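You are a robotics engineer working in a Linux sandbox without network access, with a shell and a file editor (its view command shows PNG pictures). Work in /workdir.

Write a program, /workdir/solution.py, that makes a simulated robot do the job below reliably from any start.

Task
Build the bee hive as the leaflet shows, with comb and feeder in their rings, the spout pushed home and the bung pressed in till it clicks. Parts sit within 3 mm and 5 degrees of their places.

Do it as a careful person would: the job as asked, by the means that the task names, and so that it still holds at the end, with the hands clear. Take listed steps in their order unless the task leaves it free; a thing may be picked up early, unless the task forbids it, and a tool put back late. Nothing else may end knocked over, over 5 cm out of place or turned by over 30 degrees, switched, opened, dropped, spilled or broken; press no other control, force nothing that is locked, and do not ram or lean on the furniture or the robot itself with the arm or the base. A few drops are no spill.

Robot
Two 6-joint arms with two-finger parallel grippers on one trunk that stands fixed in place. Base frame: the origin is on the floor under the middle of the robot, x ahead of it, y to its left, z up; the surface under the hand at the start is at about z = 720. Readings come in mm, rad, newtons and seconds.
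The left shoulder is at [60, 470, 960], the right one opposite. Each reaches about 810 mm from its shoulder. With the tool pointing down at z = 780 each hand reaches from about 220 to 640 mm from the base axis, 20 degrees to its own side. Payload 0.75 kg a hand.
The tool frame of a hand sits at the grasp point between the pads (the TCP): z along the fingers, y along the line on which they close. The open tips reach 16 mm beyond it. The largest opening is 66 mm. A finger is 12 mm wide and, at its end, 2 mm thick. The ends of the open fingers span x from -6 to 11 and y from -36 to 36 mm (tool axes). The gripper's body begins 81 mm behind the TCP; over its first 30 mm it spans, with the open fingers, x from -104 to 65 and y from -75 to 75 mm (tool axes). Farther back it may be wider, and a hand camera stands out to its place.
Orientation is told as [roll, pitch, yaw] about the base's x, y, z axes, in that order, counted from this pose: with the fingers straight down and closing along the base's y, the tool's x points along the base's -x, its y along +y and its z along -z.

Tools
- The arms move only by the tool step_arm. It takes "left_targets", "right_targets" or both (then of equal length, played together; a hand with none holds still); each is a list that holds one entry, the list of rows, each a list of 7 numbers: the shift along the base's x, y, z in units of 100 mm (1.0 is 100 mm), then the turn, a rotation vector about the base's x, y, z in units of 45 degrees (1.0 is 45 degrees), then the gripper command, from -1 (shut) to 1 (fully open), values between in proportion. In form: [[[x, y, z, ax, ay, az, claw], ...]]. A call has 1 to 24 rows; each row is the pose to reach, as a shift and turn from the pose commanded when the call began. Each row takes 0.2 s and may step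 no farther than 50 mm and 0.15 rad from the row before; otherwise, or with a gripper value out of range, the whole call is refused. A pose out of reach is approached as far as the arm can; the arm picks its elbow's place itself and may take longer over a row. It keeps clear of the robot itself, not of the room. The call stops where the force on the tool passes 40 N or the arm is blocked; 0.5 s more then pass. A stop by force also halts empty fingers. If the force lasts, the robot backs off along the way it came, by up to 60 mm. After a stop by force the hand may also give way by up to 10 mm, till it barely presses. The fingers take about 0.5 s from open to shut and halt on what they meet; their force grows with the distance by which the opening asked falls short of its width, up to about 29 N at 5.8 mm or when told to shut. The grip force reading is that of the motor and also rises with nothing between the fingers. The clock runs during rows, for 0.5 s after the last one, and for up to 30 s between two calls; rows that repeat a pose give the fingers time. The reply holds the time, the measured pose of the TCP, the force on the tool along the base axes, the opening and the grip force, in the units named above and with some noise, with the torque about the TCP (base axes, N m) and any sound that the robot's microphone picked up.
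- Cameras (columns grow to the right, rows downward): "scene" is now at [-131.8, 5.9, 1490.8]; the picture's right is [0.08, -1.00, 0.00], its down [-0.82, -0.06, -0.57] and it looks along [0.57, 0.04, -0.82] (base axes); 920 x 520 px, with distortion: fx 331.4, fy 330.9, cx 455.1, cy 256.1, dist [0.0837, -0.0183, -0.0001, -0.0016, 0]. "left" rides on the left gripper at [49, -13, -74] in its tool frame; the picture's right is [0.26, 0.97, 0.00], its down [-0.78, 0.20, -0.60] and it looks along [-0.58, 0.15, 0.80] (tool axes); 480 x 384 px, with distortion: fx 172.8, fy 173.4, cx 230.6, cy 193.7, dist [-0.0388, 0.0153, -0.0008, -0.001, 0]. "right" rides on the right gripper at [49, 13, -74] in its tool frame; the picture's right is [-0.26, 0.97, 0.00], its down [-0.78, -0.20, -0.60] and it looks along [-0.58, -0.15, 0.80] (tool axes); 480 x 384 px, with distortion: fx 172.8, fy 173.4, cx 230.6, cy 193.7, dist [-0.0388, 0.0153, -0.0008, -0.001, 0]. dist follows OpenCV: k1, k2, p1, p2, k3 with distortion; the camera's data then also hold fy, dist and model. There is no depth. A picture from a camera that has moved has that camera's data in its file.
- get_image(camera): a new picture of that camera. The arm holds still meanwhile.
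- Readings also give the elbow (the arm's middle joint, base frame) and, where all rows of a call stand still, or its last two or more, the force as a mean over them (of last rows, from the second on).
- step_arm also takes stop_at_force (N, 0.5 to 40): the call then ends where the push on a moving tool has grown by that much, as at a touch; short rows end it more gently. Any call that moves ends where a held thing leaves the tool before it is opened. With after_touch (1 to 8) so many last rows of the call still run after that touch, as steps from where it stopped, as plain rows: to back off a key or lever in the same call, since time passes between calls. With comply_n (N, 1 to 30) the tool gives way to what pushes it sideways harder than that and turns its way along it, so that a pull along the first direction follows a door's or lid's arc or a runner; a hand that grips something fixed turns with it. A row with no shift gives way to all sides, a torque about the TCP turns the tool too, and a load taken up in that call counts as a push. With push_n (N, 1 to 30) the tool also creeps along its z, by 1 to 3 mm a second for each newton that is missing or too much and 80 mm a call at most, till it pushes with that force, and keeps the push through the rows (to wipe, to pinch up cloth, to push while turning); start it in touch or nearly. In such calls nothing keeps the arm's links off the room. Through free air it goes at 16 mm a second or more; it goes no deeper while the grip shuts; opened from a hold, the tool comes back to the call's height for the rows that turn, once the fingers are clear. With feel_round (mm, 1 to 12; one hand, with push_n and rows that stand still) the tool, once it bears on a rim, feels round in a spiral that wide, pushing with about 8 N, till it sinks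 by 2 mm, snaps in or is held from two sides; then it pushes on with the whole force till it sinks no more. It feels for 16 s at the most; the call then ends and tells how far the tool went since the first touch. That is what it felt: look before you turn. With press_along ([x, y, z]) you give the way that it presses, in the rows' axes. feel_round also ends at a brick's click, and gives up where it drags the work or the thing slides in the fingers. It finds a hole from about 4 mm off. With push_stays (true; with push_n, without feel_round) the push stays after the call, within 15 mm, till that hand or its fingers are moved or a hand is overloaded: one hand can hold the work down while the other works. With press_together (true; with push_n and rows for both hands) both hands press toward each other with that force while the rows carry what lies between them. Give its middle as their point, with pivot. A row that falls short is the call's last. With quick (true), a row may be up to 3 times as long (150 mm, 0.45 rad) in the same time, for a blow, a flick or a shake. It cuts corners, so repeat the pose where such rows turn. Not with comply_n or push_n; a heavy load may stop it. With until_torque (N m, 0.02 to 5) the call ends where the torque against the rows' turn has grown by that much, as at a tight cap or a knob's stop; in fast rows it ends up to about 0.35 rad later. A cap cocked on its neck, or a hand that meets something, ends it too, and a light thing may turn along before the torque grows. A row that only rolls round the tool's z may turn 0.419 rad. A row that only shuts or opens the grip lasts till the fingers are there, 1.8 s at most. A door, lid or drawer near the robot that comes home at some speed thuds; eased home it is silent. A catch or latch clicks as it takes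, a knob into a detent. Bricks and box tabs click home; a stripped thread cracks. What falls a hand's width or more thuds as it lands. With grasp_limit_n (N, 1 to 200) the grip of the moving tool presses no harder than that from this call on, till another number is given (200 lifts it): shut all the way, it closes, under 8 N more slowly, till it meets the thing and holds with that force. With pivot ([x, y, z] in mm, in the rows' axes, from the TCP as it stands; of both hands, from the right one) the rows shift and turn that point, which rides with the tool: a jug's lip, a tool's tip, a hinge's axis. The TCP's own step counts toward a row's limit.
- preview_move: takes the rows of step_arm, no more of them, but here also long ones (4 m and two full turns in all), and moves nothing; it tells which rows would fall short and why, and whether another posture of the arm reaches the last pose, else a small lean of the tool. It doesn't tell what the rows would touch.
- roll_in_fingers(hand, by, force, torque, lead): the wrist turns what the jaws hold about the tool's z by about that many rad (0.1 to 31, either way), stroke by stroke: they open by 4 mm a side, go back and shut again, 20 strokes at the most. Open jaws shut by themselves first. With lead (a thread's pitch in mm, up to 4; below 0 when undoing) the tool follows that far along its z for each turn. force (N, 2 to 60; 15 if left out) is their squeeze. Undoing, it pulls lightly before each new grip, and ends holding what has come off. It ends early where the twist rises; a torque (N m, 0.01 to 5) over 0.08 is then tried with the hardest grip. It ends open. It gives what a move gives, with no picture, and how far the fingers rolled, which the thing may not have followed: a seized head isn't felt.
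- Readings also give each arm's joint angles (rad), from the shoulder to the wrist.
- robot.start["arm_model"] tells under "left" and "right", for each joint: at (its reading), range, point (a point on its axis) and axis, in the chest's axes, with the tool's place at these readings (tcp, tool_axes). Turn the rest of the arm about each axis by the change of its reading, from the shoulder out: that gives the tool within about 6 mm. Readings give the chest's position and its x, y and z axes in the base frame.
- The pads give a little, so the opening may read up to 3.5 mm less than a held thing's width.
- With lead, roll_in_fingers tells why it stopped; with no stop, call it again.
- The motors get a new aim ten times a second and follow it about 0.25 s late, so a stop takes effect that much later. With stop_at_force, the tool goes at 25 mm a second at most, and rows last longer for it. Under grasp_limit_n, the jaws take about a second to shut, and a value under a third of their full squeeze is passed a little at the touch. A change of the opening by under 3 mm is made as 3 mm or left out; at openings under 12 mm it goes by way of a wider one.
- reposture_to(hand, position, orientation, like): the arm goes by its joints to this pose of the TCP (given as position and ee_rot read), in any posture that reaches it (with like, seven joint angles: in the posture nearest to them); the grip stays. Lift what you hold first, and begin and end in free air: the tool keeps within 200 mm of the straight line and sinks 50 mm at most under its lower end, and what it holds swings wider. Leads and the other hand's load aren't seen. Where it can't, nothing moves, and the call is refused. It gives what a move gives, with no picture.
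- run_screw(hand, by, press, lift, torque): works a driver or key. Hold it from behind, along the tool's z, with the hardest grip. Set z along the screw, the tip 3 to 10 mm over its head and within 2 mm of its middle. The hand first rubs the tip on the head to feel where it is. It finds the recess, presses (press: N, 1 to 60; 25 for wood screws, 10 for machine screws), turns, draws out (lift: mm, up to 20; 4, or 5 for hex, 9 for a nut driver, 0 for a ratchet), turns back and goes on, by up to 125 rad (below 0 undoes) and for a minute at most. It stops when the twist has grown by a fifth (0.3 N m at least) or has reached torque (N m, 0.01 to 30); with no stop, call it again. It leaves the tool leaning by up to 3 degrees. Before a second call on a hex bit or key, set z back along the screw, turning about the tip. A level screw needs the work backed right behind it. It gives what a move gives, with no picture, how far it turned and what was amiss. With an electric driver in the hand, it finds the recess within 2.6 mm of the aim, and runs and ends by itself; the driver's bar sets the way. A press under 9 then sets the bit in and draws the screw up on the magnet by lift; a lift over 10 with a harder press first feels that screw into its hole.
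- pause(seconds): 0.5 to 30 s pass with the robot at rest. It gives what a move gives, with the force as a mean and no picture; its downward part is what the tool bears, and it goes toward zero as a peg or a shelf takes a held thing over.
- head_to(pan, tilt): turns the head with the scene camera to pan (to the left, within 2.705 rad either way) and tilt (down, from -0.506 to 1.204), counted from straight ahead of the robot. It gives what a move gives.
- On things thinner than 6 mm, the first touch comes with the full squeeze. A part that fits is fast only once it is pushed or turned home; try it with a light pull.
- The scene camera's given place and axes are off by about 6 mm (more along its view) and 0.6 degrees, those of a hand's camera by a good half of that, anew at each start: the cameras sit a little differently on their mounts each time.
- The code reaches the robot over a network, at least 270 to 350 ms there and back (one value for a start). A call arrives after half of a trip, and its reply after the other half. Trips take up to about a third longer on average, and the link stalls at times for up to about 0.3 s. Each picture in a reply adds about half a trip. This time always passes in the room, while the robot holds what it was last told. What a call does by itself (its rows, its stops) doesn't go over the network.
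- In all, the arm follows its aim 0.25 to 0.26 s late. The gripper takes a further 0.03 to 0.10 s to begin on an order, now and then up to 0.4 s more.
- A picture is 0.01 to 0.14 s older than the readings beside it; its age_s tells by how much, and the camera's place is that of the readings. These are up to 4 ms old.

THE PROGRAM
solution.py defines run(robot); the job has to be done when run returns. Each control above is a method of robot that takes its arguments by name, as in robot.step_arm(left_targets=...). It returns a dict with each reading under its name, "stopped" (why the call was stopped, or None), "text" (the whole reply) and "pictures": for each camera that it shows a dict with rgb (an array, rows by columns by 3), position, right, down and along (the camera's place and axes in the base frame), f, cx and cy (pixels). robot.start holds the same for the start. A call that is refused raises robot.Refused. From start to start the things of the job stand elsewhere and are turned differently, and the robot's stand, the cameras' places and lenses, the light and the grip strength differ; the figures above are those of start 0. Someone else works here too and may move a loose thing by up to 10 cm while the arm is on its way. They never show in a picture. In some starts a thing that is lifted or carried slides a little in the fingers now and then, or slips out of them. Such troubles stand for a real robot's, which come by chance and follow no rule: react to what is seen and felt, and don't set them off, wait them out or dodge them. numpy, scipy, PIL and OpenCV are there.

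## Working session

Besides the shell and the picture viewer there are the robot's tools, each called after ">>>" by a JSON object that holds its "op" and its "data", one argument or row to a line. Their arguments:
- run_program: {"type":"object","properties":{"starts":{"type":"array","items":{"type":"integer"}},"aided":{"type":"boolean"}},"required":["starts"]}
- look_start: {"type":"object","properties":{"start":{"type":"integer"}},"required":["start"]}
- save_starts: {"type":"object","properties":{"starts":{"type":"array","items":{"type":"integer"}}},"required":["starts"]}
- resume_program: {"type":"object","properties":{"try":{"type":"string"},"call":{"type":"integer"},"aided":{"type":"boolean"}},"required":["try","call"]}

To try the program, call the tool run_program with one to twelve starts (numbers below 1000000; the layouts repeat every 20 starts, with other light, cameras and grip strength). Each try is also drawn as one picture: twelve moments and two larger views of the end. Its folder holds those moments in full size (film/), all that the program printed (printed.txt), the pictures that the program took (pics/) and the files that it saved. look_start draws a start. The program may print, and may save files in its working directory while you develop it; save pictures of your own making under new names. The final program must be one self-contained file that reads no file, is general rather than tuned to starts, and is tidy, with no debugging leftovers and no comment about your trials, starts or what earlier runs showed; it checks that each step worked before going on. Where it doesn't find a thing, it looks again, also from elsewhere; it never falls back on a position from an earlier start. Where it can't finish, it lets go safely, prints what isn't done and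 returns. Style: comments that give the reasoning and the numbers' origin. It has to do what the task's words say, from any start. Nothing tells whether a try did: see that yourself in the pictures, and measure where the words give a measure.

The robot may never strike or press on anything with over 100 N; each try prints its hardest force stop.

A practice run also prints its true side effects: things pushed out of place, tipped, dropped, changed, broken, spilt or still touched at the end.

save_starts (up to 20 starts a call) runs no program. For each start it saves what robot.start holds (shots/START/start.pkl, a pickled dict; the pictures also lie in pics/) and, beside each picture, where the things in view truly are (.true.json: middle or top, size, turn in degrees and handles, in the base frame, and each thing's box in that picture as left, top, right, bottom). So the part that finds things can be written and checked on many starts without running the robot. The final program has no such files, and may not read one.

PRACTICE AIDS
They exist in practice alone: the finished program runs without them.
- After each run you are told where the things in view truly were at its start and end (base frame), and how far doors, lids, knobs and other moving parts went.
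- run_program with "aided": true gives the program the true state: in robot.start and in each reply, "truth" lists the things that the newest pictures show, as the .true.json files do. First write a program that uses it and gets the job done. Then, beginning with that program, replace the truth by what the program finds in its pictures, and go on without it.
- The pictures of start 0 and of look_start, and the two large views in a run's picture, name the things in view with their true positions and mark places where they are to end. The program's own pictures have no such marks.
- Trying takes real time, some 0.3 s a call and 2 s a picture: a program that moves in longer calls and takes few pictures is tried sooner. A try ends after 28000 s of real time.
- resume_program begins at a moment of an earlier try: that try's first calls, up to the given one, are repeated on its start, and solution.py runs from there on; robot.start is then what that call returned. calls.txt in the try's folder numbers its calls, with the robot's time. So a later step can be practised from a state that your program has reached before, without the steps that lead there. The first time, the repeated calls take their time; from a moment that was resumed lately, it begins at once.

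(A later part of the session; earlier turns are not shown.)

```bash
cd /workdir/dev; ./n.sh 052_start408 361 600 | grep -v "FAIL" | head -90; python3 k54.py 052_start408 330 600 bung | head
```

```text
[361] === step 11 ('bung',) t=807 cpu=1
[363]   search right bung [(0.21, [453.0, -254.0, 738.0], 0)]
[365]   search scene bung [(0.36, [536.0, -331.0, 724.0], 1), (0.36, [536.0, -333.0, 724.0], 1)]
[367]   search right bung [(0.23, [329.0, -376.0, 732.0], 0), (0.23, [313.0, -292.0, 732.0], 0)]
[369]   search right bung [(0.21, [348.0, -470.0, 738.0], 0), (0.21, [349.0, -466.0, 738.0], 0)]
[371]   search scene bung [(0.46, [314.0, 290.0, 732.0], 0), (0.46, [313.0, 289.0, 732.0], 0)]
[373]   search left bung [(0.28, [321.0, 322.0, 738.0], 0), (0.26, [322.0, 328.0, 738.0], 0)]
[377]   search right bung [(0.35, [317.0, 321.0, 732.0], 0), (0.35, [316.0, 314.0, 732.0], 0)]
[379]   search right bung [(0.3, [316.0, 309.0, 732.0], 0), (0.3, [316.0, 310.0, 732.0], 0)]
[383]   search left bung [(0.34, [364.0, 1.0, 732.0], 0), (0.3, [639.0, 358.0, 732.0], 0)]
[385]   search left bung [(0.36, [374.0, 13.0, 732.0], 0), (0.29, [374.0, 14.0, 732.0], 0)]
[387]   search left bung [(0.25, [489.0, -90.0, 738.0], 0), (0.23, [315.0, -58.0, 738.0], 0)]
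[389]   search left bung [(0.41, [483.0, -57.0, 732.0], 0), (0.4, [483.0, -58.0, 732.0], 0)]
[392]   search right bung [(0.32, [469.0, -14.0, 732.0], 0), (0.31, [469.0, -13.0, 732.0], 0)]
[395]   search right bung [(0.25, [413.0, 8.0, 732.0], 0), (0.24, [413.0, 12.0, 732.0], 0)]
[397]   search right bung [(0.28, [375.0, 13.0, 732.0], 0), (0.24, [358.0, -1.0, 732.0], 0)]
[400]   search left bung [(0.34, [328.0, 168.0, 732.0], 0), (0.33, [329.0, 172.0, 732.0], 0)]
[402]   search left bung []
[406]   search right bung [(0.37, [314.0, 297.0, 732.0], 0), (0.35, [313.0, 288.0, 732.0], 0)]
[408]   search right bung [(0.27, [319.0, 171.0, 738.0], 0), (0.27, [319.0, 171.0, 738.0], 0)]
[411]   search right bung [(0.32, [324.0, 168.0, 738.0], 0), (0.32, [324.0, 167.0, 738.0], 0)]
[411]   miss bung [-109.2  264.7 -201.1] 87.62
[411] plan bung left 0.44 G [ 9.  0. 20.] z [-0.98  0.   -0.17] goal [323. 169. 734.]
[411] plan bung left 0.44 G [ 9.  0. 20.] z [-0.98  0.   -0.17] goal [323. 169. 734.]
[411] plan bung left 0.44 G [ 9.  0. 20.] z [-0.98  0.   -0.17] goal [323. 169. 734.]
[411] plan bung left 0.46 G [ 9.  0. 20.] z [-0.98  0.   -0.17] goal [492.  75. 742.]
[411] plan bung left 0.57 G [ 9.  0. 20.] z [-0.98  0.   -0.17] goal [560.  94. 742.]
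[411] plan bung left 0.43 G [ 9.  0. 20.] z [-0.98  0.   -0.17] goal [515. 139. 742.]
[415]   search left bung [(0.32, [290.0, 180.0, 732.0], 0), (0.32, [290.0, 178.0, 732.0], 0)]
[415] SETBACK the bung is not where it was
[417] === step 11 ('bung',) t=1257 cpu=342
[419]   search left bung [(0.29, [330.0, 222.0, 732.0], 0), (0.29, [330.0, 218.0, 732.0], 0)]
[421]   search left bung [(0.28, [303.0, 235.0, 732.0], 0), (0.27, [303.0, 235.0, 732.0], 0)]
[423]   search left bung [(0.34, [325.0, 262.0, 738.0], 0), (0.31, [325.0, 268.0, 738.0], 0)]
[425]   search left bung [(0.29, [315.0, 303.0, 732.0], 0), (0.29, [316.0, 306.0, 732.0], 0)]
[429]   search right bung [(0.31, [316.0, 300.0, 732.0], 0), (0.31, [316.0, 300.0, 732.0], 0)]
[432]   search right bung [(0.38, [324.0, 320.0, 738.0], 0), (0.38, [324.0, 319.0, 738.0], 0)]
[435]   search right bung [(0.3, [317.0, 299.0, 732.0], 0), (0.29, [317.0, 302.0, 732.0], 0)]
[438]   search scene bung [(0.44, [313.0, 289.0, 732.0], 0), (0.43, [289.0, 167.0, 732.0], 0)]
[440]   search left bung [(0.21, [322.0, 338.0, 738.0], 0)]
[444]   search right bung [(0.37, [322.0, 298.0, 738.0], 0), (0.36, [322.0, 299.0, 738.0], 0)]
[447]   search right bung [(0.31, [317.0, 303.0, 732.0], 0), (0.31, [317.0, 298.0, 732.0], 0)]
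[449]   search right bung [(0.31, [316.0, 302.0, 732.0], 0), (0.31, [316.0, 302.0, 732.0], 0)]
[452]   search scene bung [(0.45, [314.0, 301.0, 732.0], 0), (0.43, [313.0, 277.0, 732.0], 0)]
[454]   search left bung [(0.25, [328.0, 224.0, 732.0], 0), (0.2, [311.0, 213.0, 732.0], 0)]
[456]   search left bung [(0.31, [323.0, 319.0, 738.0], 0), (0.31, [323.0, 319.0, 738.0], 0)]
[458]   search left bung [(0.22, [318.0, 337.0, 732.0], 0), (0.21, [319.0, 341.0, 732.0], 0)]
[460]   search left bung [(0.22, [322.0, 352.0, 738.0], 0), (0.21, [363.0, 394.0, 732.0], 0)]
[464]   search right bung [(0.3, [315.0, 296.0, 732.0], 0), (0.3, [315.0, 296.0, 732.0], 0)]
[468]   search left bung [(0.31, [367.0, 4.0, 732.0], 0), (0.3, [637.0, 359.0, 732.0], 0)]
[470]   search left bung [(0.26, [532.0, 379.0, 738.0], 0), (0.25, [553.0, 384.0, 724.0], 1)]
[473]   search left bung [(0.33, [329.0, 209.0, 732.0], 0), (0.33, [329.0, 204.0, 732.0], 0)]
[475]   search left bung [(0.3, [352.0, 327.0, 732.0], 0), (0.28, [352.0, 326.0, 732.0], 0)]
[479]   search right bung [(0.33, [318.0, 326.0, 732.0], 0), (0.33, [316.0, 317.0, 732.0], 0)]
[481]   search right bung [(0.3, [317.0, 303.0, 732.0], 0), (0.3, [316.0, 303.0, 732.0], 0)]
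[484]   search right bung [(0.43, [532.0, -327.0, 724.0], 1), (0.35, [542.0, -311.0, 732.0], 0)]
[486]   search right bung [(0.44, [533.0, -331.0, 724.0], 1), (0.44, [533.0, -331.0, 724.0], 1)]
[489]   search right bung [(0.57, [528.0, -327.0, 724.0], 1), (0.56, [528.0, -326.0, 724.0], 1)]
[489]   miss bung [ 116.8 -224.9 -207.4] 0.04
[489] plan bung right 0.00 G [ 3.  1. 30.] z [ 0.  0. -1.] goal [ 529. -328.  728.]
[489] plan bung right 0.38 G [ 3.  1. 30.] z [ 0.  0. -1.] goal [ 412. -103.  939.]
[495]   settle right False [ 0.9 -1.2 -0.9]
[498] grip right (0, 200) 26.40 33.40
[509]   press right 5 [-0.3 -1.1 -4.1] [-2.8, -3.02, 6.32]
[509]   to_go bung [-1.1 -0.2  5.8]
[510]   press right 11 [ 0.2 -0.8 -5.8] [-2.57, -4.43, 16.14]
[511]   press right 0 [-0.3  0.3 -5.6] [-1.53, -2.44, -2.11]
[512]   miss bung [-0.4  0.1  4.1] 1.36
[513] grip right (39.9,) 39.40 0.10
[516]   to_go bung [-0.4  0.4  3.9]
[516] plan lid right 0.02 G [ 3.  1. 53.] z [ 0.16  0.06 -0.98] goal [ 412. -101.  931.]
[522]   press right 12 [-0.  -1.5 -0.6] [-0.82, -3.68, 17.92]
[523] SOUND heard: snap
[523]   press right 15 [ 1.4 -0.4 -4.3] [2.28, -0.41, 19.6]
[524]   press right 18 [ 1.6 -0.5 -4.6] [2.59, -0.43, 25.65]
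[525]   press right 0 [-5.   2.9 -4.2] [-0.35, -1.62, 0.49]
[527] grip right (66.0,) 65.80 0.00
[528]   miss bung [ 0.   0.  -0.5] 0.23
363 cork bung [528.0, -330.0, 742.0] 140 [28.0, 28.0, 28.0]
500 cork bung [526.0, -329.0, 767.0] 139 [28.0, 28.0, 28.0]
502 cork bung [528.0, -328.0, 769.0] 139 [28.0, 28.0, 28.0]
504 cork bung [409.0, -101.0, 987.0] 180 [28.0, 28.0, 28.0]
507 cork bung [412.0, -103.0, 967.0] 180 [28.0, 28.0, 28.0]
512 cork bung [410.0, -102.0, 954.0] 180 [28.0, 28.0, 28.0]
515 cork bung [410.0, -102.0, 953.0] 180 [28.0, 28.0, 28.0]
528 cork bung [409.0, -102.0, 949.0] 180 [28.0, 28.0, 28.0]
```

```bash
cd /workdir/dev; grep "^\[36[5-9]\]" ../runs/052_start408/notes.txt | grep -v "met 0.00" | cut -c1-140 | head -60; cat ../src/c_vision.py
```

```text
[365]   search scene bung [(0.36, [536.0, -331.0, 724.0], 1), (0.36, [536.0, -333.0, 724.0], 1)]
[365]   track scene bung ok met 0.59 sc 0.36 sh 1.00 chi 0 r [  9.5  -6.8 -15.5] [ 0.9  1.3 -0. ]
[365]   track scene bung ok met 0.61 sc 0.35 sh 1.00 chi 0 r [ 13.8  -8.9 -20.3] [ 0.9  1.7 -0. ]
[365]   track scene bung ok met 0.57 sc 0.34 sh 1.00 chi 0 r [  9.6  -5.  -15.5] [ 0.8  1.3 -0. ]
[365]   track scene bung ok met 0.61 sc 0.35 sh 1.00 chi 0 r [ 14.   -7.1 -20.4] [ 0.9  1.8 -0. ]
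[365]   track scene bung ok met 0.39 sc 0.08 sh 1.00 chi 1 r [ 28.7 -17.4  -0.1] [-9.6  3.9 -2.8]
[365]   track scene bung ok met 0.40 sc 0.08 sh 1.00 chi 1 r [ 32.2 -20.7   0.2] [-9.9  4.2 -0.6]
[365]   track scene bung ok met 0.37 sc 0.08 sh 1.00 chi 1 r [ 32.3 -23.3   2.3] [-9.4  3.3 -2.7]
[365]   track scene bung ok met 0.37 sc 0.09 sh 1.00 chi 1 r [27.1 -8.3 -0.2] [-9.5  3.  -1. ]
[365]   track scene bung FAIL met 0.29 sc 0.02 sh 0.76 chi -1 r [0. 0. 0.] [0. 0. 0.]
[365]   track scene bung FAIL met 0.47 sc 0.06 sh 1.00 chi -1 r [0. 0. 0.] [0. 0. 0.]
[365]   track scene bung FAIL met 0.35 sc 0.02 sh 0.70 chi -1 r [0. 0. 0.] [0. 0. 0.]
[365]   track scene bung FAIL met 0.54 sc 0.12 sh 1.00 chi 70 r [48.2 41.4 21.1] [ 1.4 34.1 11.8]
[365]   track scene bung ok met 0.38 sc 0.02 sh 1.00 chi 0 r [-0.9 14.9  6.7] [ 0.  -0.6 -0. ]
[365]   track scene bung ok met 0.52 sc 0.13 sh 1.00 chi 0 r [-1.  15.3  6.7] [ 0.5 -0.7  0. ]
[365]   track scene bung FAIL met 0.34 sc 0.01 sh 0.94 chi -1 r [0. 0. 0.] [0. 0. 0.]
[365]   track scene bung FAIL met 0.48 sc 0.09 sh 1.00 chi 36 r [ 27.7 -10.9  54.1] [  8.3 -18.2   0.7]
[365]   track scene bung FAIL met 0.38 sc 0.01 sh 1.00 chi -1 r [0. 0. 0.] [0. 0. 0.]
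[365]   track scene bung ok met 0.50 sc 0.18 sh 1.00 chi 4 r [15.9  6.4 21.1] [-22.8  11.1   0. ]
[365]   track scene bung FAIL met 0.32 sc 0.02 sh 0.84 chi -1 r [0. 0. 0.] [0. 0. 0.]
[365]   track scene bung ok met 0.66 sc 0.22 sh 0.61 chi 20 r [-64.8 -16.2  -0.2] [ -8.4 -47.4   7.5]
[365]   track scene bung FAIL met 0.34 sc 0.02 sh 0.91 chi -1 r [0. 0. 0.] [0. 0. 0.]
[365]   track scene bung FAIL met 0.46 sc 0.08 sh 1.00 chi 74 r [-59.8  25.1  38.2] [-17.7  12.2  -4.5]
[365]   track scene bung FAIL met 0.34 sc 0.03 sh 0.82 chi -1 r [0. 0. 0.] [0. 0. 0.]
[365]   track scene bung FAIL met 0.52 sc 0.18 sh 1.00 chi -1 r [0. 0. 0.] [0. 0. 0.]
[365]   track scene bung FAIL met 0.23 sc 0.02 sh 0.74 chi -1 r [0. 0. 0.] [0. 0. 0.]
[365]   track scene bung FAIL met 0.41 sc 0.08 sh 1.00 chi -1 r [0. 0. 0.] [0. 0. 0.]
[365]   track scene bung ok met 0.44 sc 0.02 sh 0.42 chi 12 r [-18.9 -13.4 -10. ] [-18.7  17.3   9.8]
[365]   track scene bung FAIL met 0.29 sc 0.03 sh 0.71 chi -1 r [0. 0. 0.] [0. 0. 0.]
[367]   search right bung [(0.23, [329.0, -376.0, 732.0], 0), (0.23, [313.0, -292.0, 732.0], 0)]
[367]   track right bung ok met 0.37 sc 0.22 sh 1.00 chi 2 r [ 3.7 -0.8  1.3] [ 0.  -1.5  0. ]
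[367]   track right bung ok met 0.36 sc 0.22 sh 1.00 chi 1 r [ 4.4 -1.2  1.3] [ 0.1 -1.5 -0. ]
[367]   track right bung ok met 0.55 sc 0.26 sh 0.82 chi 0 r [ 0.3 -0.6  1.2] [ 1.9 -1.2  0.5]
[367]   track right bung ok met 0.57 sc 0.29 sh 0.82 chi 0 r [ 2.  -1.8  1.1] [ 1.8 -1.1  0.1]
[367]   track right bung FAIL met 0.22 sc 0.21 sh 1.00 chi -1 r [0. 0. 0.] [0. 0. 0.]
[367]   track right bung FAIL met 0.26 sc 0.20 sh 1.00 chi -1 r [0. 0. 0.] [0. 0. 0.]
[367]   track right bung ok met 0.40 sc 0.24 sh 0.71 chi 4 r [7.2 1.6 0.1] [-1.1 -4.9 -8.8]
[367]   track right bung ok met 0.33 sc 0.24 sh 0.84 chi 0 r [ 2.1 -0.7 -0.3] [-1.1 -4.4 -0. ]
[369]   search right bung [(0.21, [348.0, -470.0, 738.0], 0), (0.21, [349.0, -466.0, 738.0], 0)]
[369]   track right bung FAIL met 0.26 sc 0.22 sh 1.00 chi -1 r [0. 0. 0.] [0. 0. 0.]
[369]   track right bung FAIL met 0.25 sc 0.23 sh 1.00 chi -1 r [0. 0. 0.] [0. 0. 0.]
[369]   track right bung FAIL met 0.27 sc 0.20 sh 1.00 chi -1 r [0. 0. 0.] [0. 0. 0.]
[369]   track right bung FAIL met 0.29 sc 0.20 sh 1.00 chi -1 r [0. 0. 0.] [0. 0. 0.]
[369]   track right bung FAIL met 0.19 sc 0.02 sh 1.00 chi -1 r [0. 0. 0.] [0. 0. 0.]
[369]   track right bung FAIL met 0.17 sc 0.02 sh 1.00 chi -1 r [0. 0. 0.] [0. 0. 0.]
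[369]   track right bung FAIL met 0.17 sc 0.02 sh 1.00 chi -1 r [0. 0. 0.] [0. 0. 0.]
[369]   track right bung FAIL met 0.19 sc 0.02 sh 1.00 chi -1 r [0. 0. 0.] [0. 0. 0.]
[369]   track right bung FAIL met 0.15 sc 0.02 sh 1.00 chi -1 r [0. 0. 0.] [0. 0. 0.]
[369]   track right bung FAIL met 0.16 sc 0.02 sh 1.00 chi -1 r [0. 0. 0.] [0. 0. 0.]
[369]   track right bung FAIL met 0.17 sc 0.02 sh 1.00 chi -1 r [0. 0. 0.] [0. 0. 0.]
[369]   track right bung FAIL met 0.17 sc 0.02 sh 1.00 chi -1 r [0. 0. 0.] [0. 0. 0.]
[369]   track right bung FAIL met 0.19 sc 0.02 sh 1.00 chi -1 r [0. 0. 0.] [0. 0. 0.]
[369]   track right bung FAIL met 0.16 sc 0.02 sh 1.00 chi -1 r [0. 0. 0.] [0. 0. 0.]
[369]   track right bung FAIL met 0.16 sc 0.02 sh 1.00 chi -1 r [0. 0. 0.] [0. 0. 0.]
[369]   track right bung FAIL met 0.19 sc 0.02 sh 1.00 chi -1 r [0. 0. 0.] [0. 0. 0.]
[369]   track right bung FAIL met 0.15 sc 0.02 sh 1.00 chi -1 r [0. 0. 0.] [0. 0. 0.]
[369]   track right bung FAIL met 0.18 sc 0.02 sh 1.00 chi -1 r [0. 0. 0.] [0. 0. 0.]
[369]   track right bung FAIL met 0.18 sc 0.03 sh 1.00 chi -1 r [0. 0. 0.] [0. 0. 0.]
[369]   track right bung FAIL met 0.18 sc 0.03 sh 1.00 chi -1 r [0. 0. 0.] [0. 0. 0.]
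[369]   track right bung FAIL met 0.21 sc 0.02 sh 1.00 chi -1 r [0. 0. 0.] [0. 0. 0.]
# ---------------------------------------------------------------- pictures

DIRECTIONS = 12     # edge directions are told apart in steps of 15 degrees
HIDDEN = 0.15       # the evidence granted to an edge that is out of sight, about that of wood grain
BORDER = 60         # px of empty margin round the evidence maps


def geometric_mean(maps, reach):
    return np.prod(maps, 0) ** (1 / len(maps)) if maps else np.zeros((2 * reach + 1,) * 2)


class Picture:
    """A camera's picture and the evidence of edges and colours in it."""

    def __init__(self, camera, data):
        self.camera = camera
        self.rgb = np.asarray(data['rgb'], np.float32)
        self.size = np.array(self.rgb.shape[1::-1])
        self.K = np.array([[data['f'], 0, data['cx']], [0, data['fy'], data['cy']], [0, 0, 1]])
        self.dist = np.array(data['dist'], float)
        u, _, v = np.linalg.svd(np.array([data['right'], data['down'], data['along']]).T)
        self.told = pose(u @ v, data['position'])
        self.maps = self.cast = None

    def pixels(self, points):
        """Projects points of the camera's frame; those behind it land far outside."""
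        xy = points[..., :2] / np.maximum(points[..., 2:], 1e-3)
        x, y = xy[..., 0], xy[..., 1]
        r2 = np.minimum(x * x + y * y, 3)
        k1, k2, p1, p2 = self.dist[:4]
        gain = 1 + k1 * r2 + k2 * r2 * r2
        bent = np.stack([x * gain + 2 * p1 * x * y + p2 * (r2 + 2 * x * x),
                         y * gain + 2 * p2 * x * y + p1 * (r2 + 2 * y * y)], -1)
        return bent * self.K.diagonal()[:2] + self.K[:2, 2]

    def ray(self, uv):
        xy = cv2.undistortPoints(np.reshape(uv, (1, 1, 2)).astype(float), self.K, self.dist)
        return unit(np.r_[xy.ravel(), 1])

    def within(self, uv):
        return ((uv > 3) & (uv < self.size - 4)).all(-1)

    def sample(self, uv):
        uv = uv.astype(np.float32)
        return cv2.remap(self.rgb, uv[..., 0], uv[..., 1], cv2.INTER_CUBIC,
                         borderMode=cv2.BORDER_REPLICATE)

    def balance(self, guess):
        """Finds the cast, by which the table's tint is off. Gives hue, saturation and brightness without it.

        The cast is the commonest offset near the guess. A view of the whole table
        needs no guess: beside the grey boards the table makes up its redder half.
        """
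        log = np.log(cv2.GaussianBlur(self.rgb, (0, 0), 0.6) + 10)
        tints = np.dstack([log[..., 1] - log[..., 0], log[..., 2] - log[..., 0], log.mean(2)])
        table = grid(range(300, 720, 10), range(-600, 600, 10), [TABLE_Z])
        uv = self.pixels(apply(inv(self.told), table))
        u, v = uv[self.within(uv)].astype(int).T
        offsets = tints[v, u] - TABLE_TINT
        if guess is None:
            guess = np.median(offsets[offsets[:, 1] <= np.median(offsets[:, 1])], 0)
        self.cast = guess
        for _ in range(8):
            weight = np.exp(-0.5 * (((offsets - self.cast) / (0.07, 0.15, 0.3)) ** 2).sum(1))
            self.cast = guess + weight @ (offsets - guess) / (weight.sum() + 5)
        a, b, brightness = np.moveaxis(tints - np.float32(self.cast), 2, 0)
        return np.degrees(np.arctan2(b, a)), np.hypot(a, b), brightness

    def prepare(self, cast):
        """One map of 0 to 1 for each edge direction, then one for each colour."""
        log = cv2.GaussianBlur(np.log(self.rgb + 12), (0, 0), 0.9)
        gx, gy = cv2.Sobel(log, -1, 1, 0) / 8, cv2.Sobel(log, -1, 0, 1) / 8
        xx, xy, yy = (gx * gx).sum(2), (gx * gy).sum(2), (gy * gy).sum(2)
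        maps = []
        for a in np.arange(DIRECTIONS) * np.pi / DIRECTIONS:
            c, s = float(np.cos(a)), float(np.sin(a))
            across = np.maximum(xx * c * c + 2 * xy * c * s + yy * s * s, 0)
            edge = np.maximum(np.sqrt(across) - 1.5 * np.sqrt(np.abs(xx + yy - across)), 0)
            maps.append(cv2.GaussianBlur(edge / (edge + 0.05), (0, 0), 0.9))
        shades = self.balance(cast)
        # Where the red is burnt out, hue and saturation tell little.
        trust = np.where(self.rgb[..., 0] > 245, 0.25, 1).astype(np.float32)
        for mean, scatter in COLOURS.values():
            hue, saturation, brightness = ((wrap(shade - m) / s) ** 2 for shade, m, s in zip(shades, mean, scatter))
            off = trust ** 2 * (hue + saturation) + brightness
            maps.append(1 / (1 + (off / 6) ** 2))
        self.maps = np.pad(np.array(maps), ((0, 0), (BORDER, BORDER), (BORDER, BORDER)))

    def edge_offsets(self, uv, normal, reach):
        """How far along each normal the likeliest edge lies, and its weight."""
        steps = np.arange(-reach - 1, reach + 1.01, 0.5)
        across = uv[:, None] + steps[:, None] * normal[:, None]
        along = (normal[:, ::-1] * (1, -1))[:, None]
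        profile = sum(self.sample(across + k * along) for k in (-1, 0, 1)) / 3
        slope, steps = norm(profile[:, 2:] - profile[:, :-2]), steps[2:-2]
        before, middle, after = slope[:, :-2], slope[:, 1:-1], slope[:, 2:]
        peaks = (middle >= before) & (middle > after) & (middle > 3)    # 3: the grain
        merit = peaks * np.sqrt(middle) * np.exp(-(steps / reach) ** 2)
        best = np.arange(len(uv)), merit.argmax(1)
        a, b, c = before[best], middle[best], after[best]
        offset = steps[best[1]] + 0.25 * (a - c) / np.minimum(a - 2 * b + c, -1e-6)
        return np.where(peaks[best], offset, 0), peaks[best] * b / (b + 8)


class Sight:
    """One shape in one picture. Poses are the part's, in the camera's frame."""

    def __init__(self, picture, shape, blockers):
        self.picture, self.shape, self.blockers = picture, shape, blockers

    def shows(self, T, points):
        seen = apply(T, points)
        return self.picture.within(self.picture.pixels(seen)) & ~self.blockers.hide(seen, 0 * Z)

    def edges(self, T):
        """The edges in view, and their share of those that the part turns to us."""
        rows = self.shape.outline(inv(T)[:3, 3])
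        shown = self.shows(T, rows[:, :3])
        return rows[shown], shown.mean() if len(rows) else 0

    def project(self, T, rows):
        uv = self.picture.pixels(apply(T, rows[:, :3]))
        along = unit(self.picture.pixels(apply(T, rows[:, :3] + 0.2 * rows[:, 3:])) - uv)
        return uv, along[:, ::-1] * (-1, 1)

    def evidence(self, T, reach):
        """Mean edge and colour evidence for all shifts of up to reach px."""
        shape, picture = self.shape, self.picture
        windows = sliding_window_view(picture.maps, (2 * reach + 1,) * 2, (1, 2))

        def mean(channel, uv, weight):
            u, v = (np.round(uv).astype(int) + BORDER - reach).T
            return np.tensordot(np.float32(weight / weight.sum()), windows[channel, v, u], 1)

        rows, share = self.edges(T)
        uv, normal = self.project(T, rows)
        direction = np.round(np.arctan2(normal[:, 1], normal[:, 0]) / np.pi * DIRECTIONS)
        direction = direction.astype(int) % DIRECTIONS
        # A round part's outline has to be there all round, or any corner would pass for it.
        u, v = (uv - picture.pixels(apply(T, shape.centre))).T
        sectors = [np.arctan2(v, u) // (np.pi / 4) == k for k in range(-4, 4)] if shape.round else [direction >= 0]
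        edge = geometric_mean([mean(direction[these], uv[these], np.ones(these.sum())) if these.sum() > 1
                               else np.full(windows.shape[-2:], HIDDEN) for these in sectors], reach)
        # A few edges would match anything, so over half hidden counts against a pose.
        edge *= min(1, 2 * share)
        eye, points = inv(T)[:3, 3], shape.spots[:, :3]
        facing = (unit(eye - points) * shape.spots[:, 3:]).sum(1) - 0.15
        shown = (facing > 0) & self.shows(T, points) & ~shape.body.hide(points, eye)
        # Likewise each colour that should show has to be there.
        groups = [(index, shown & (shape.spot_colours == index)) for index in np.unique(shape.spot_colours)]
        return edge, geometric_mean([mean(DIRECTIONS + index, picture.pixels(apply(T, points[these])), facing[these])
                                     for index, these in groups if facing[these].sum() > 1], reach)

    def match(self, T, reach):
        """The best shift of the pose across the picture, as (score, pose)."""
        edge, colour = self.evidence(T, reach)
        score = edge * (0.1 + colour)
        v, u = np.unravel_index(score.argmax(), score.shape)
        centre = apply(T, self.shape.centre)
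        there = self.picture.ray(self.picture.pixels(centre) + (u - reach, v - reach))
        return score[v, u], pose(aligning(centre, there)) @ T

    def support(self, T):
        """Edges that are found speak for a pose, edges that are missing against it."""
        return (self.evidence(T, 1)[0].max() - 0.25) * len(self.edges(T)[0])

    def hunt(self, T, doubt, reach):
        """The likeliest few poses within the doubt: random tries, ever closer round the best."""
        root, rng = np.linalg.cholesky(doubt), np.random.default_rng(0)
        centre, best = self.shape.centre, [T]
        for scale, reach in ((1, reach), (0.8, min(reach, 10)), (0.5, 5), (0.3, 3))[:2 + 2 * (reach > 8)]:
            tries = list(best)
            for seed in itertools.islice(itertools.cycle(best), 28):
                U = seed @ nudge(scale * root @ rng.standard_normal(6))
                tries.append(pose(aligning(apply(U, centre), apply(seed, centre))) @ U)
            best = [U for _, U in sorted((self.match(U, reach) for U in tries), key=first)[-4:]]
        return best

    def fit(self, T, doubt, reaches=(4, 3, 2, 1.5, 1.5)):
        """Fits the edges, starting at T; doubt is the covariance that ties the fit to T.

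        Gives the pose, the information that the edges alone hold about a twist
        of it (matrix and vector), and the share of the edges that were met.
        """
        start, tie = T, np.linalg.inv(doubt)
        for reach in reaches:
            rows, _ = self.edges(T)
            if len(rows) < 12:
                return T, np.zeros((6, 6)), np.zeros(6), 0
            points = rows[:, :3]
            uv, normal = self.project(T, rows)
            offset, strength = self.picture.edge_offsets(uv, normal, reach)
            slope = np.stack([((self.picture.pixels(apply(T, points + 0.1 * e)) - uv) * normal).sum(1)
                              for e in np.eye(3)], 1) / 0.1
            J = np.c_[slope, np.cross(points, slope)]
            J[:, 5] *= not self.shape.round
            back, x = twist(inv(T) @ start), np.zeros(6)
            for _ in range(4):
                # Neighbouring points err alike: all count as 30 points of 0.3 px.
                met = strength / (1 + ((offset - J @ x) / (0.35 * reach)) ** 2) ** 2
                weighted = J.T * met * min(1, 30 / len(rows)) / 0.3 ** 2
                x = np.linalg.solve(weighted @ J + tie, weighted @ offset + tie @ back)
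            T = T @ nudge(x)
        return T, weighted @ J, weighted @ (offset - J @ x), met.mean()
```

```bash
cd /workdir/dev; cat > p8.py <<'E'
"""accepted fits of loose round parts in hand pictures: right or false, with met and score"""
from lib import *
import re
TN={'bung':'cork bung','feeder':'orange feeder','comb':'wax comb','spout':'entrance spout'}
rows=[]
for d in sorted(glob.glob('/workdir/runs/0[3-5]*/log.pkl')):
    run=d.split('/')[3]
    if run<'034': continue
    log=pickle.load(open(d,'rb')); lines=[l for l in open(d.replace('log.pkl','notes.txt')) if re.match(r'\[\d+\]   track ',l)]
    tracks=[e for e in log if e['kind']=='track']
    if len(lines)!=len(tracks): continue
    truth={}; last={}
    for e in log:
        if e['kind']=='call' and e['rep'].get('truth') is not None:
            last=dict(last); last.update({t['name']:t for t in e['rep']['truth']}); truth[e['n']]=last
    searched={int(m.group(1)) for l in open(d.replace('log.pkl','notes.txt')) for m in [re.match(r'\[(\d+)\]   search (left|right)',l)] if m}
    for e,l in zip(tracks,lines):
        if not e['ok'] or e['name'] not in TN or e['cam']=='scene' or e['n'] not in truth or e['n'] not in searched or TN[e['name']] not in truth[e['n']]: continue
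        w=World(); w.__dict__=pickle.loads(e['world'])
        if w.parent[e['name']]: continue
        C=w.pose(e['cam']+' camera'); c=apply(e['T'],SHAPES[e['name']].centre); t=apply(inv(C),np.array(truth[e['n']][TN[e['name']]]['centre'],float))
        ang=np.degrees(np.arccos(min(1,unit(c)@unit(t))))
        met,sc,sh=map(float,re.search(r'met (\S+) sc (\S+) sh (\S+)',l).groups())
        rows.append((run,e['n'],e['name'],norm(c),ang,met,sc,sh,abs((C@e['T'])[2,2])))
pickle.dump(rows,open('p8.pkl','wb'))
E
python3 p8.py; cat > p9.py <<'E'
from lib import *
rows=pickle.load(open('p8.pkl','rb')); best={}
for r in rows:
    k=(r[0],r[1],r[2],r[4]<4)
    if r[4]<4 or r[4]>10:
        if k not in best or r[6]*r[7]>best[k][6]*best[k][7]: best[k]=r
for nm in ('bung','feeder','comb','spout'):
    for good in (True,False):
        A=np.array([r[3:] for k,r in best.items() if k[2]==nm and k[3]==good and r[3]<260])
        if len(A): print(nm,good,len(A),'met pct',np.percentile(A[:,2],[0,5,25,50,75,95,100]),'score',np.percentile(A[:,3]*A[:,4],[0,5,25,50,75,95,100]))
print([ (r[0],r[1],r[5],r[6],round(r[8],1)) for k,r in best.items() if k[2]=='bung' and k[3] and r[3]<260 and r[5]<0.55])
print([ (r[0],r[1],r[5],r[6],round(r[8],1)) for k,r in best.items() if k[2]=='bung' and not k[3] and r[3]<260 and r[5]>0.45])
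E
python3 p9.py
```

```text
bung True 20 met pct [0.35 0.4  0.47 0.49 0.58 0.6  0.65] score [0.12 0.26 0.37 0.44 0.49 0.57 0.59]
bung False 98 met pct [0.29 0.33 0.36 0.39 0.47 0.51 0.61] score [0.   0.11 0.24 0.27 0.32 0.36 0.39]
feeder True 17 met pct [0.38 0.41 0.45 0.48 0.53 0.67 0.77] score [0.17 0.22 0.43 0.55 0.64 0.72 0.72]
feeder False 17 met pct [0.34 0.36 0.43 0.48 0.52 0.68 0.72] score [0.15 0.17 0.21 0.26 0.44 0.46 0.47]
comb True 5 met pct [0.31 0.32 0.35 0.36 0.41 0.5  0.52] score [0.36 0.37 0.39 0.49 0.5  0.54 0.55]
spout True 8 met pct [0.33 0.35 0.44 0.48 0.6  0.67 0.69] score [0.31 0.32 0.36 0.4  0.43 0.55 0.6 ]
spout False 14 met pct [0.34 0.37 0.39 0.47 0.52 0.61 0.64] score [0.14 0.15 0.22 0.25 0.29 0.33 0.34]
[('040_start333', 43, 0.49, 0.45, np.float64(0.5)), ('040_start333', 438, 0.5, 0.28, np.float64(0.3)), ('040_start333', 551, 0.4, 0.12, np.float64(0.6)), ('045_start345', 435, 0.48, 0.44, np.float64(1.0)), ('045_start353', 20, 0.49, 0.44, np.float64(0.0)), ('045_start353', 22, 0.35, 0.37, np.float64(0.1)), ('048_start384', 396, 0.47, 0.36, np.float64(0.0)), ('048_start384', 398, 0.48, 0.27, np.float64(0.0)), ('049_start399', 40, 0.47, 0.55, np.float64(1.0)), ('051_start408', 452, 0.45, 0.44, np.float64(0.8)), ('051_start408', 454, 0.47, 0.49, np.float64(1.0)), ('052_start408', 486, 0.48, 0.45, np.float64(1.0))]
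[('040_start333', 411, 0.51, 0.29, np.float64(0.4)), ('040_start333', 418, 0.48, 0.26, np.float64(0.5)), ('040_start333', 434, 0.46, 0.25, np.float64(0.3)), ('040_start333', 441, 0.51, 0.31, np.float64(0.4)), ('040_start333', 443, 0.61, 0.0, np.float64(0.3)), ('040_start333', 448, 0.52, 0.24, np.float64(0.5)), ('040_start333', 478, 0.51, 0.3, np.float64(0.6)), ('040_start333', 480, 0.52, 0.33, np.float64(0.1)), ('040_start333', 482, 0.51, 0.27, np.float64(0.0)), ('040_start333', 490, 0.47, 0.32, np.float64(0.4)), ('040_start333', 517, 0.52, 0.33, np.float64(0.2)), ('040_start333', 531, 0.49, 0.22, np.float64(0.1)), ('040_start333', 568, 0.48, 0.24, np.float64(0.4)), ('048_start380', 21, 0.5, 0.29, np.float64(0.6)), ('048_start380', 35, 0.48, 0.32, np.float64(0.5)), ('048_start380', 54, 0.51, 0.27, np.float64(0.4)), ('048_start380', 61, 0.5, 0.3, np.float64(0.5)), ('048_start380', 63, 0.51, 0.15, np.float64(0.5)), ('048_start380', 65, 0.47, 0.27, np.float64(0.3)), ('048_start380', 67, 0.48, 0.24, np.float64(0.4)), ('048_start380', 72, 0.49, 0.27, np.float64(0.5)), ('048_start380', 75, 0.48, 0.35, np.float64(0.0)), ('048_start380', 84, 0.51, 0.3, np.float64(0.0)), ('048_start384', 396, 0.51, 0.27, np.float64(0.4)), ('051_start408', 424, 0.48, 0.32, np.float64(0.1)), ('051_start408', 429, 0.47, 0.26, np.float64(0.5)), ('052_start408', 367, 0.57, 0.29, np.float64(0.4)), ('052_start408', 395, 0.46, 0.24, np.float64(0.5)), ('052_start408', 406, 0.46, 0.38, np.float64(0.5)), ('052_start408', 470, 0.5, 0.16, np.float64(0.2))]
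```

```bash
cd /workdir/dev; cat > t.py <<'E'
from ed import *
sub('g_job.py','''        self.fallen = set()         # parts that may have toppled''','''        self.handled = set()        # parts that were grasped, and not duly set down since
        self.fallen = set()         # parts that may have toppled''')
sub('g_job.py',"self.world.__dict__, name in self.source","self.world.__dict__, name in self.handled")
sub('g_job.py','''        self.source[name] = self.world.pose(name)
''','''        self.source[name] = self.world.pose(name)
        self.handled.add(name)
''')
sub('g_job.py','''            self.set_down(plan.side, name, plan.goal)
''','''            self.set_down(plan.side, name, plan.goal)
            self.handled.remove(name)
''')
sub('g_job.py','''        way, which a chance pattern can mimic, so two views have to agree on it.
        """
        world, shape, best = self.world, SHAPES[name], 0
''','''        way, which a chance pattern can mimic, so two views have to agree on it. Wood
        grain scores up to twice FOUND; a part in poor light has to wait for two setbacks.
        """
        world, shape, best = self.world, SHAPES[name], 0
        needed = FOUND * (2 if len(self.shunned) < 2 else 1.25)
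''')
sub('g_job.py','''            agreed, best = change < 40, max(best, world.score(picture, name))
            if name in self.fallen:
                agreed = count and change < 8 and D[2, 2] > 0.94 and best > 1.25 * FOUND
''','''            agreed, best = change < 40, max(best * (change < 15), world.score(picture, name))
            if name in self.fallen:
                agreed = count and change < 8 and D[2, 2] > 0.94 and best > needed
''')
sub('dev/wrap.py',"self.robot = robot; self.reply = robot.start","self.robot = robot; self.reply = robot.start; self.__dict__.setdefault('handled', set(self.source) & set(self.fallen))")
sub('dev/lib.py',"j.__dict__.setdefault('casts',{});","j.__dict__.setdefault('casts',{}); j.__dict__.setdefault('handled',set(j.source));")
E
python3 t.py; awk 'length>120{print FILENAME": "FNR}' ../src/*.py; grep -n "self.source\|handled" ../src/g_job.py; python3 mk.py 99 051_start408 11
```

```text
117:        self.source = {}            # where each part was last picked up
118:        self.handled = set()        # parts that were grasped, and not duly set down since
187:            if name == 'spout' and name not in self.source:
210:        world, shape, before, handled = self.world, SHAPES[name], self.world.__dict__, name in self.handled
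215:            for T, lean in itertools.product(poses, [0, 10] if handled or not shape.round else [0]):
221:                    unlikely = lean > 0 or (toppled and not handled)
226:        if handled and name in ('spout', 'bung') and SEATS[name][0] in self.built:
232:        try_out(world.search(picture, name, circles, shape.round, handled), half_in)
233:        if handled and name in SEATS and not shape.round and max(finds, key=first)[0] < 2 * FOUND:
430:        self.source[name] = self.world.pose(name)
431:        self.handled.add(name)
527:            self.handled.remove(name)
1031:        world, source = self.world, self.source[name]
resume 051_start408 call 361
```

>>> {"op": "resume_program", "data": {
  "try": "051_start408",
  "call": 361,
  "aided": true
}}

```text
start 408: the program ran to its end; ended at 1148 s after 90 calls; force stops 0; side effects: none; picture: runs/053_start408/film.png
truly, at the start (base frame, mm): hive floor middle [511.0, -92.0, 738.0], turned 154.0 degrees; wax comb middle [570.0, 260.0, 744.0], turned -120.0 degrees; blue brood frame middle [396.0, 309.0, 763.0], turned 171.0 degrees; entrance spout middle [390.0, 149.0, 739.0], turned -99.0 degrees; green riser frame middle [553.0, 141.0, 756.0], turned 161.0 degrees; yellow honey frame middle [571.0, -332.0, 753.0], turned -88.0 degrees; yellow honey frame middle [419.0, -498.0, 753.0], turned -88.0 degrees; orange feeder middle [677.0, -165.0, 734.0], turned 82.0 degrees; hive lid middle [586.0, -553.0, 744.0], turned 3.0 degrees; cork bung middle [329.0, -109.0, 734.0], turned -179.0 degrees; honey board middle [499.0, -415.0, 735.0], turned -88.0 degrees; brood board middle [488.0, 211.0, 735.0], turned -99.0 degrees
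truly, at the end (base frame, mm): hive floor middle [402.0, -91.0, 738.0], turned -145.0 degrees; blue brood frame middle [410.0, -104.0, 781.0], turned -145.0 degrees; entrance spout middle [371.0, -47.0, 768.0], turned -145.0 degrees; green riser frame middle [410.0, -103.0, 834.0], turned -145.0 degrees; yellow honey frame middle [410.0, -103.0, 916.0], turned -145.0 degrees; yellow honey frame middle [409.0, -103.0, 876.0], turned 35.0 degrees; hive lid middle [410.0, -103.0, 947.0], turned 35.0 degrees; cork bung middle [410.0, -103.0, 949.0], turned 179.0 degrees; corn mill crank middle [510.0, -779.0, 905.0], turned to -0.0 degrees (shut 0.0, open 360.0); honey board middle [499.0, -415.0, 735.0], turned -88.0 degrees
truly, parts that move: corn mill crank turns from 0 (shut) to 360 (open) degrees: -0 at the start, -0 to -0 on the way, -0 at the end
The hive is built.
real 500 s, cpu 148 s, calls 451 | [450]   miss bung [ 0.2 -0.2 -0.1] 0.31
```

```bash
cd /workdir/dev; ./n.sh 053_start408 361 600 | grep -v "FAIL" | head -40; grep "^\[36[3-9]\]" ../runs/053_start408/notes.txt | grep -v "met 0.00" | cut -c1-140 | head -40
```

```text
[361] === step 11 ('bung',) t=807 cpu=0
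[363]   search right bung []
[365]   search scene bung [(0.37, [311.0, -361.0, 732.0], 0), (0.37, [309.0, -361.0, 732.0], 0)]
[367]   search right bung [(0.26, [313.0, -289.0, 732.0], 0), (0.22, [374.0, -239.0, 732.0], 0)]
[369]   search right bung [(0.27, [287.0, -285.0, 732.0], 0), (0.27, [287.0, -286.0, 732.0], 0)]
[371]   search scene bung [(0.46, [313.0, 287.0, 732.0], 0), (0.44, [310.0, 282.0, 732.0], 0)]
[373]   search left bung [(0.28, [322.0, 327.0, 738.0], 0), (0.28, [321.0, 318.0, 738.0], 0)]
[375]   search left bung [(0.25, [333.0, 203.0, 732.0], 0), (0.24, [332.0, 217.0, 732.0], 0)]
[379]   search right bung [(0.34, [316.0, 303.0, 732.0], 0), (0.34, [316.0, 303.0, 732.0], 0)]
[383]   search left bung [(0.34, [364.0, 0.0, 732.0], 0), (0.29, [636.0, 360.0, 732.0], 0)]
[385]   search left bung [(0.25, [533.0, 392.0, 732.0], 0), (0.25, [518.0, 374.0, 738.0], 0)]
[388]   search left bung [(0.35, [329.0, 205.0, 732.0], 0), (0.35, [329.0, 177.0, 732.0], 0)]
[390]   search left bung [(0.27, [331.0, 217.0, 732.0], 0), (0.26, [331.0, 199.0, 732.0], 0)]
[393]   search left bung [(0.24, [327.0, 197.0, 732.0], 0), (0.24, [327.0, 198.0, 732.0], 0)]
[396]   search left bung [(0.31, [331.0, 198.0, 732.0], 0), (0.31, [331.0, 222.0, 732.0], 0)]
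[398]   search left bung [(0.32, [313.0, 299.0, 732.0], 0), (0.32, [313.0, 294.0, 732.0], 0)]
[402]   search right bung [(0.34, [315.0, 312.0, 732.0], 0), (0.29, [313.0, 297.0, 732.0], 0)]
[404]   search right bung [(0.32, [316.0, 309.0, 732.0], 0), (0.32, [317.0, 309.0, 732.0], 0)]
[406]   search right bung [(0.33, [316.0, 301.0, 732.0], 0), (0.33, [316.0, 311.0, 732.0], 0)]
[408]   search right bung [(0.33, [315.0, 296.0, 732.0], 0), (0.33, [316.0, 295.0, 732.0], 0)]
[411]   search right bung [(0.43, [531.0, -325.0, 724.0], 1), (0.35, [539.0, -310.0, 732.0], 0)]
[413]   search right bung [(0.41, [532.0, -330.0, 724.0], 1), (0.41, [532.0, -330.0, 724.0], 1)]
[415]   search right bung [(0.41, [531.0, -332.0, 724.0], 1), (0.41, [532.0, -332.0, 724.0], 1)]
[415]   miss bung [ 117.2 -226.5 -207.4] 0.04
[415] plan bung right 0.00 G [ 3.  1. 30.] z [ 0.  0. -1.] goal [ 529. -329.  728.]
[415] plan bung right 0.38 G [ 3.  1. 30.] z [ 0.  0. -1.] goal [ 412. -103.  939.]
[420] grip right (0, 200) 26.40 31.80
[431]   press right 5 [-0.1 -0.4 -3.9] [-1.34, -1.19, 7.29]
[431]   to_go bung [-0.3 -0.3  5.8]
[432]   press right 11 [ 0.  -0.3 -5.8] [-1.88, -3.21, 16.64]
[433]   press right 0 [ 0.  -0.1 -5.7] [-2.6, -2.42, -1.98]
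[434]   miss bung [ 0.1 -0.   4.2] 1.95
[435] grip right (39.9,) 39.40 0.00
[438]   to_go bung [-0.4  0.1  3.9]
[438] plan lid right 0.02 G [ 3.  1. 53.] z [ 0.16  0.06 -0.98] goal [ 412. -102.  931.]
[444]   press right 12 [-1.4 -0.6 -0.5] [-1.59, -0.79, 18.72]
[445] SOUND heard: snap
[445]   press right 15 [-0.1  0.2 -3.9] [-3.73, -1.53, 19.31]
[446]   press right 18 [ 0.1  0.2 -3.9] [-1.09, 0.38, 27.22]
[447]   press right 0 [-0.8 -0.3 -3.2] [-3.42, -3.04, -1.55]
[363]   track right bung FAIL met 0.15 sc 0.02 sh 1.00 chi -1 r [0. 0. 0.] [0. 0. 0.]
[363]   search right bung []
[365]   search scene bung [(0.37, [311.0, -361.0, 732.0], 0), (0.37, [309.0, -361.0, 732.0], 0)]
[365]   track scene bung ok met 0.41 sc 0.09 sh 1.00 chi 1 r [ 34.4 -20.   -0.4] [-9.6  3.3 -2.7]
[365]   track scene bung ok met 0.41 sc 0.10 sh 1.00 chi 1 r [ 34.7 -19.9   1.4] [-9.5  3.1 -2.7]
[365]   track scene bung ok met 0.58 sc 0.33 sh 1.00 chi 0 r [ 12.3  -7.6 -18.3] [ 1.2  1.  -1.3]
[365]   track scene bung ok met 0.52 sc 0.26 sh 1.00 chi 1 r [-11.1  -3.3 -13. ] [-11.   -4.4   0. ]
[367]   search right bung [(0.26, [313.0, -289.0, 732.0], 0), (0.22, [374.0, -239.0, 732.0], 0)]
[367]   track right bung ok met 0.56 sc 0.26 sh 0.87 chi 1 r [-3.4  1.8  1.1] [ 2.1 -1.4  0.5]
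[367]   track right bung FAIL met 0.29 sc 0.16 sh 1.00 chi -1 r [0. 0. 0.] [0. 0. 0.]
[369]   search right bung [(0.27, [287.0, -285.0, 732.0], 0), (0.27, [287.0, -286.0, 732.0], 0)]
[369]   track right bung FAIL met 0.25 sc 0.27 sh 1.00 chi -1 r [0. 0. 0.] [0. 0. 0.]
[369]   track right bung FAIL met 0.24 sc 0.27 sh 1.00 chi -1 r [0. 0. 0.] [0. 0. 0.]
[369]   track right bung FAIL met 0.18 sc 0.16 sh 1.00 chi -1 r [0. 0. 0.] [0. 0. 0.]
[369]   track right bung FAIL met 0.27 sc 0.12 sh 0.58 chi -1 r [0. 0. 0.] [0. 0. 0.]
```

```bash
cd /workdir/dev; cat > t.py <<'E'
from ed import *
sub('g_job.py','''        try_out(world.search(picture, name, circles, shape.round, handled), half_in)
''','''        # From the head a small part spans a dozen pixels, and any strip of wood looks like a lying one.
        try_out(world.search(picture, name, circles, shape.round and picture.camera in SIDES, handled), half_in)
''')
E
python3 t.py; awk 'length>120{print FILENAME": "FNR}' ../src/*.py; sed -n 200,240p ../src/g_job.py; python3 mk.py 99 051_start408 11
```

```text
        for name in sorted(new, key=lambda name: name not in BOARDS):
            world.stand(name)       # only now is it known on what
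            world.track(picture, name)

    def look_for(self, picture, name, circles=()):
        """Searches a picture for a loose part and keeps the find that fits best; tells whether one did.

        Even untouched, a round part may have toppled and a flat one may lean over a
        board's edge. Such a pose has to fit a little better than the usual one.
        """
        world, shape, before, handled = self.world, SHAPES[name], self.world.__dict__, name in self.handled
        finds = [(0.75 * FOUND, before, False)]

        def try_out(found, more=()):
            poses = [T for score, T in found[:4] if score > FOUND] + list(more)
            for T, lean in itertools.product(poses, [0, 10] if handled or not shape.round else [0]):
                world.__dict__ = copy.deepcopy(before)
                self.lay_out(name, T, f'{picture.camera} camera')
                world.loosen(name, spread((0, 0, lean), (lean, lean, 0)))
                if world.track(picture, name, True):
                    toppled = world.rest(name) is not shape.rests[0] or (not shape.round and T[2, 2] < 0.9)
                    unlikely = lean > 0 or (toppled and not handled)
                    finds.append((world.score(picture, name) - 0.05 * unlikely, world.__dict__, toppled))
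            world.__dict__ = before

        half_in = []
        if handled and name in ('spout', 'bung') and SEATS[name][0] in self.built:
            seat = world.pose(SEATS[name][0]) @ SEATS[name][1]
            half_in.append(seat @ shift(0, 0, GUIDE[name] / 2))
            if name == 'bung':      # it may also lean in its hole, with its head on the lid
                half_in += [seat @ shift(0, 0, 22) @ turn(Z, angle) @ turn(X, 30) @ shift(0, 0, -14)
                            for angle in AROUND[::2]]
        # From the head a small part spans a dozen pixels, and any strip of wood looks like a lying one.
        try_out(world.search(picture, name, circles, shape.round and picture.camera in SIDES, handled), half_in)
        if handled and name in SEATS and not shape.round and max(finds, key=first)[0] < 2 * FOUND:
            try_out(world.search_on_edge(picture, name, circles))
        _, world.__dict__, toppled = max(finds, key=first)
        if toppled:
            self.fallen.add(name)
        return world.__dict__ is not before

resume 051_start408 call 361
```

>>> {"op": "resume_program", "data": {
  "try": "051_start408",
  "call": 361,
  "aided": true
}}

```text
start 408: the program ran to its end; ended at 923 s after 45 calls; force stops 0; side effects: none; picture: runs/054_start408/film.png
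truly, at the start (base frame, mm): hive floor middle [511.0, -92.0, 738.0], turned 154.0 degrees; wax comb middle [570.0, 260.0, 744.0], turned -120.0 degrees; blue brood frame middle [396.0, 309.0, 763.0], turned 171.0 degrees; entrance spout middle [390.0, 149.0, 739.0], turned -99.0 degrees; green riser frame middle [553.0, 141.0, 756.0], turned 161.0 degrees; yellow honey frame middle [571.0, -332.0, 753.0], turned -88.0 degrees; yellow honey frame middle [419.0, -498.0, 753.0], turned -88.0 degrees; orange feeder middle [677.0, -165.0, 734.0], turned 82.0 degrees; hive lid middle [586.0, -553.0, 744.0], turned 3.0 degrees; cork bung middle [329.0, -109.0, 734.0], turned -179.0 degrees; honey board middle [499.0, -415.0, 735.0], turned -88.0 degrees; brood board middle [488.0, 211.0, 735.0], turned -99.0 degrees
truly, at the end (base frame, mm): hive floor middle [402.0, -91.0, 738.0], turned -145.0 degrees; blue brood frame middle [410.0, -104.0, 781.0], turned -145.0 degrees; entrance spout middle [371.0, -47.0, 768.0], turned -145.0 degrees; green riser frame middle [409.0, -103.0, 834.0], turned -145.0 degrees; yellow honey frame middle [409.0, -103.0, 916.0], turned -145.0 degrees; yellow honey frame middle [409.0, -103.0, 876.0], turned 35.0 degrees; hive lid middle [409.0, -103.0, 947.0], turned 35.0 degrees; cork bung middle [409.0, -103.0, 949.0], turned -180.0 degrees; corn mill crank middle [510.0, -779.0, 905.0], turned to -0.0 degrees (shut 0.0, open 360.0); honey board middle [499.0, -415.0, 735.0], turned -88.0 degrees
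truly, parts that move: corn mill crank turns from 0 (shut) to 360 (open) degrees: -0 at the start, -0 to -0 on the way, -0 at the end
The hive is built.
real 204 s, cpu 30 s, calls 406 | [405]   miss bung [ 0.1 -0.1 -0.4] 0.41
```

```bash
cd /workdir; cp -r src src_039; cd dev; python3 mk.py; python3 -m pyflakes ../dev/built.py 2>&1 | head; tail -c 300 ../solution.py
```

```text
python3.13: No module named pyflakes
not isinstance(sys.exc_info()[1], Setback) else 'END ' + str(sys.exc_info()[1]))
    open('notes.txt', 'w').write('\n'.join(NOTE) + '\n'); pickle.dump(LOG, open('log.pkl', 'wb'))
    print('real %.0f s, cpu %.0f s, calls %d' % (time.time() - t0, time.process_time(), CALLS[0]), '|', NOTE[-1][-300:])
```

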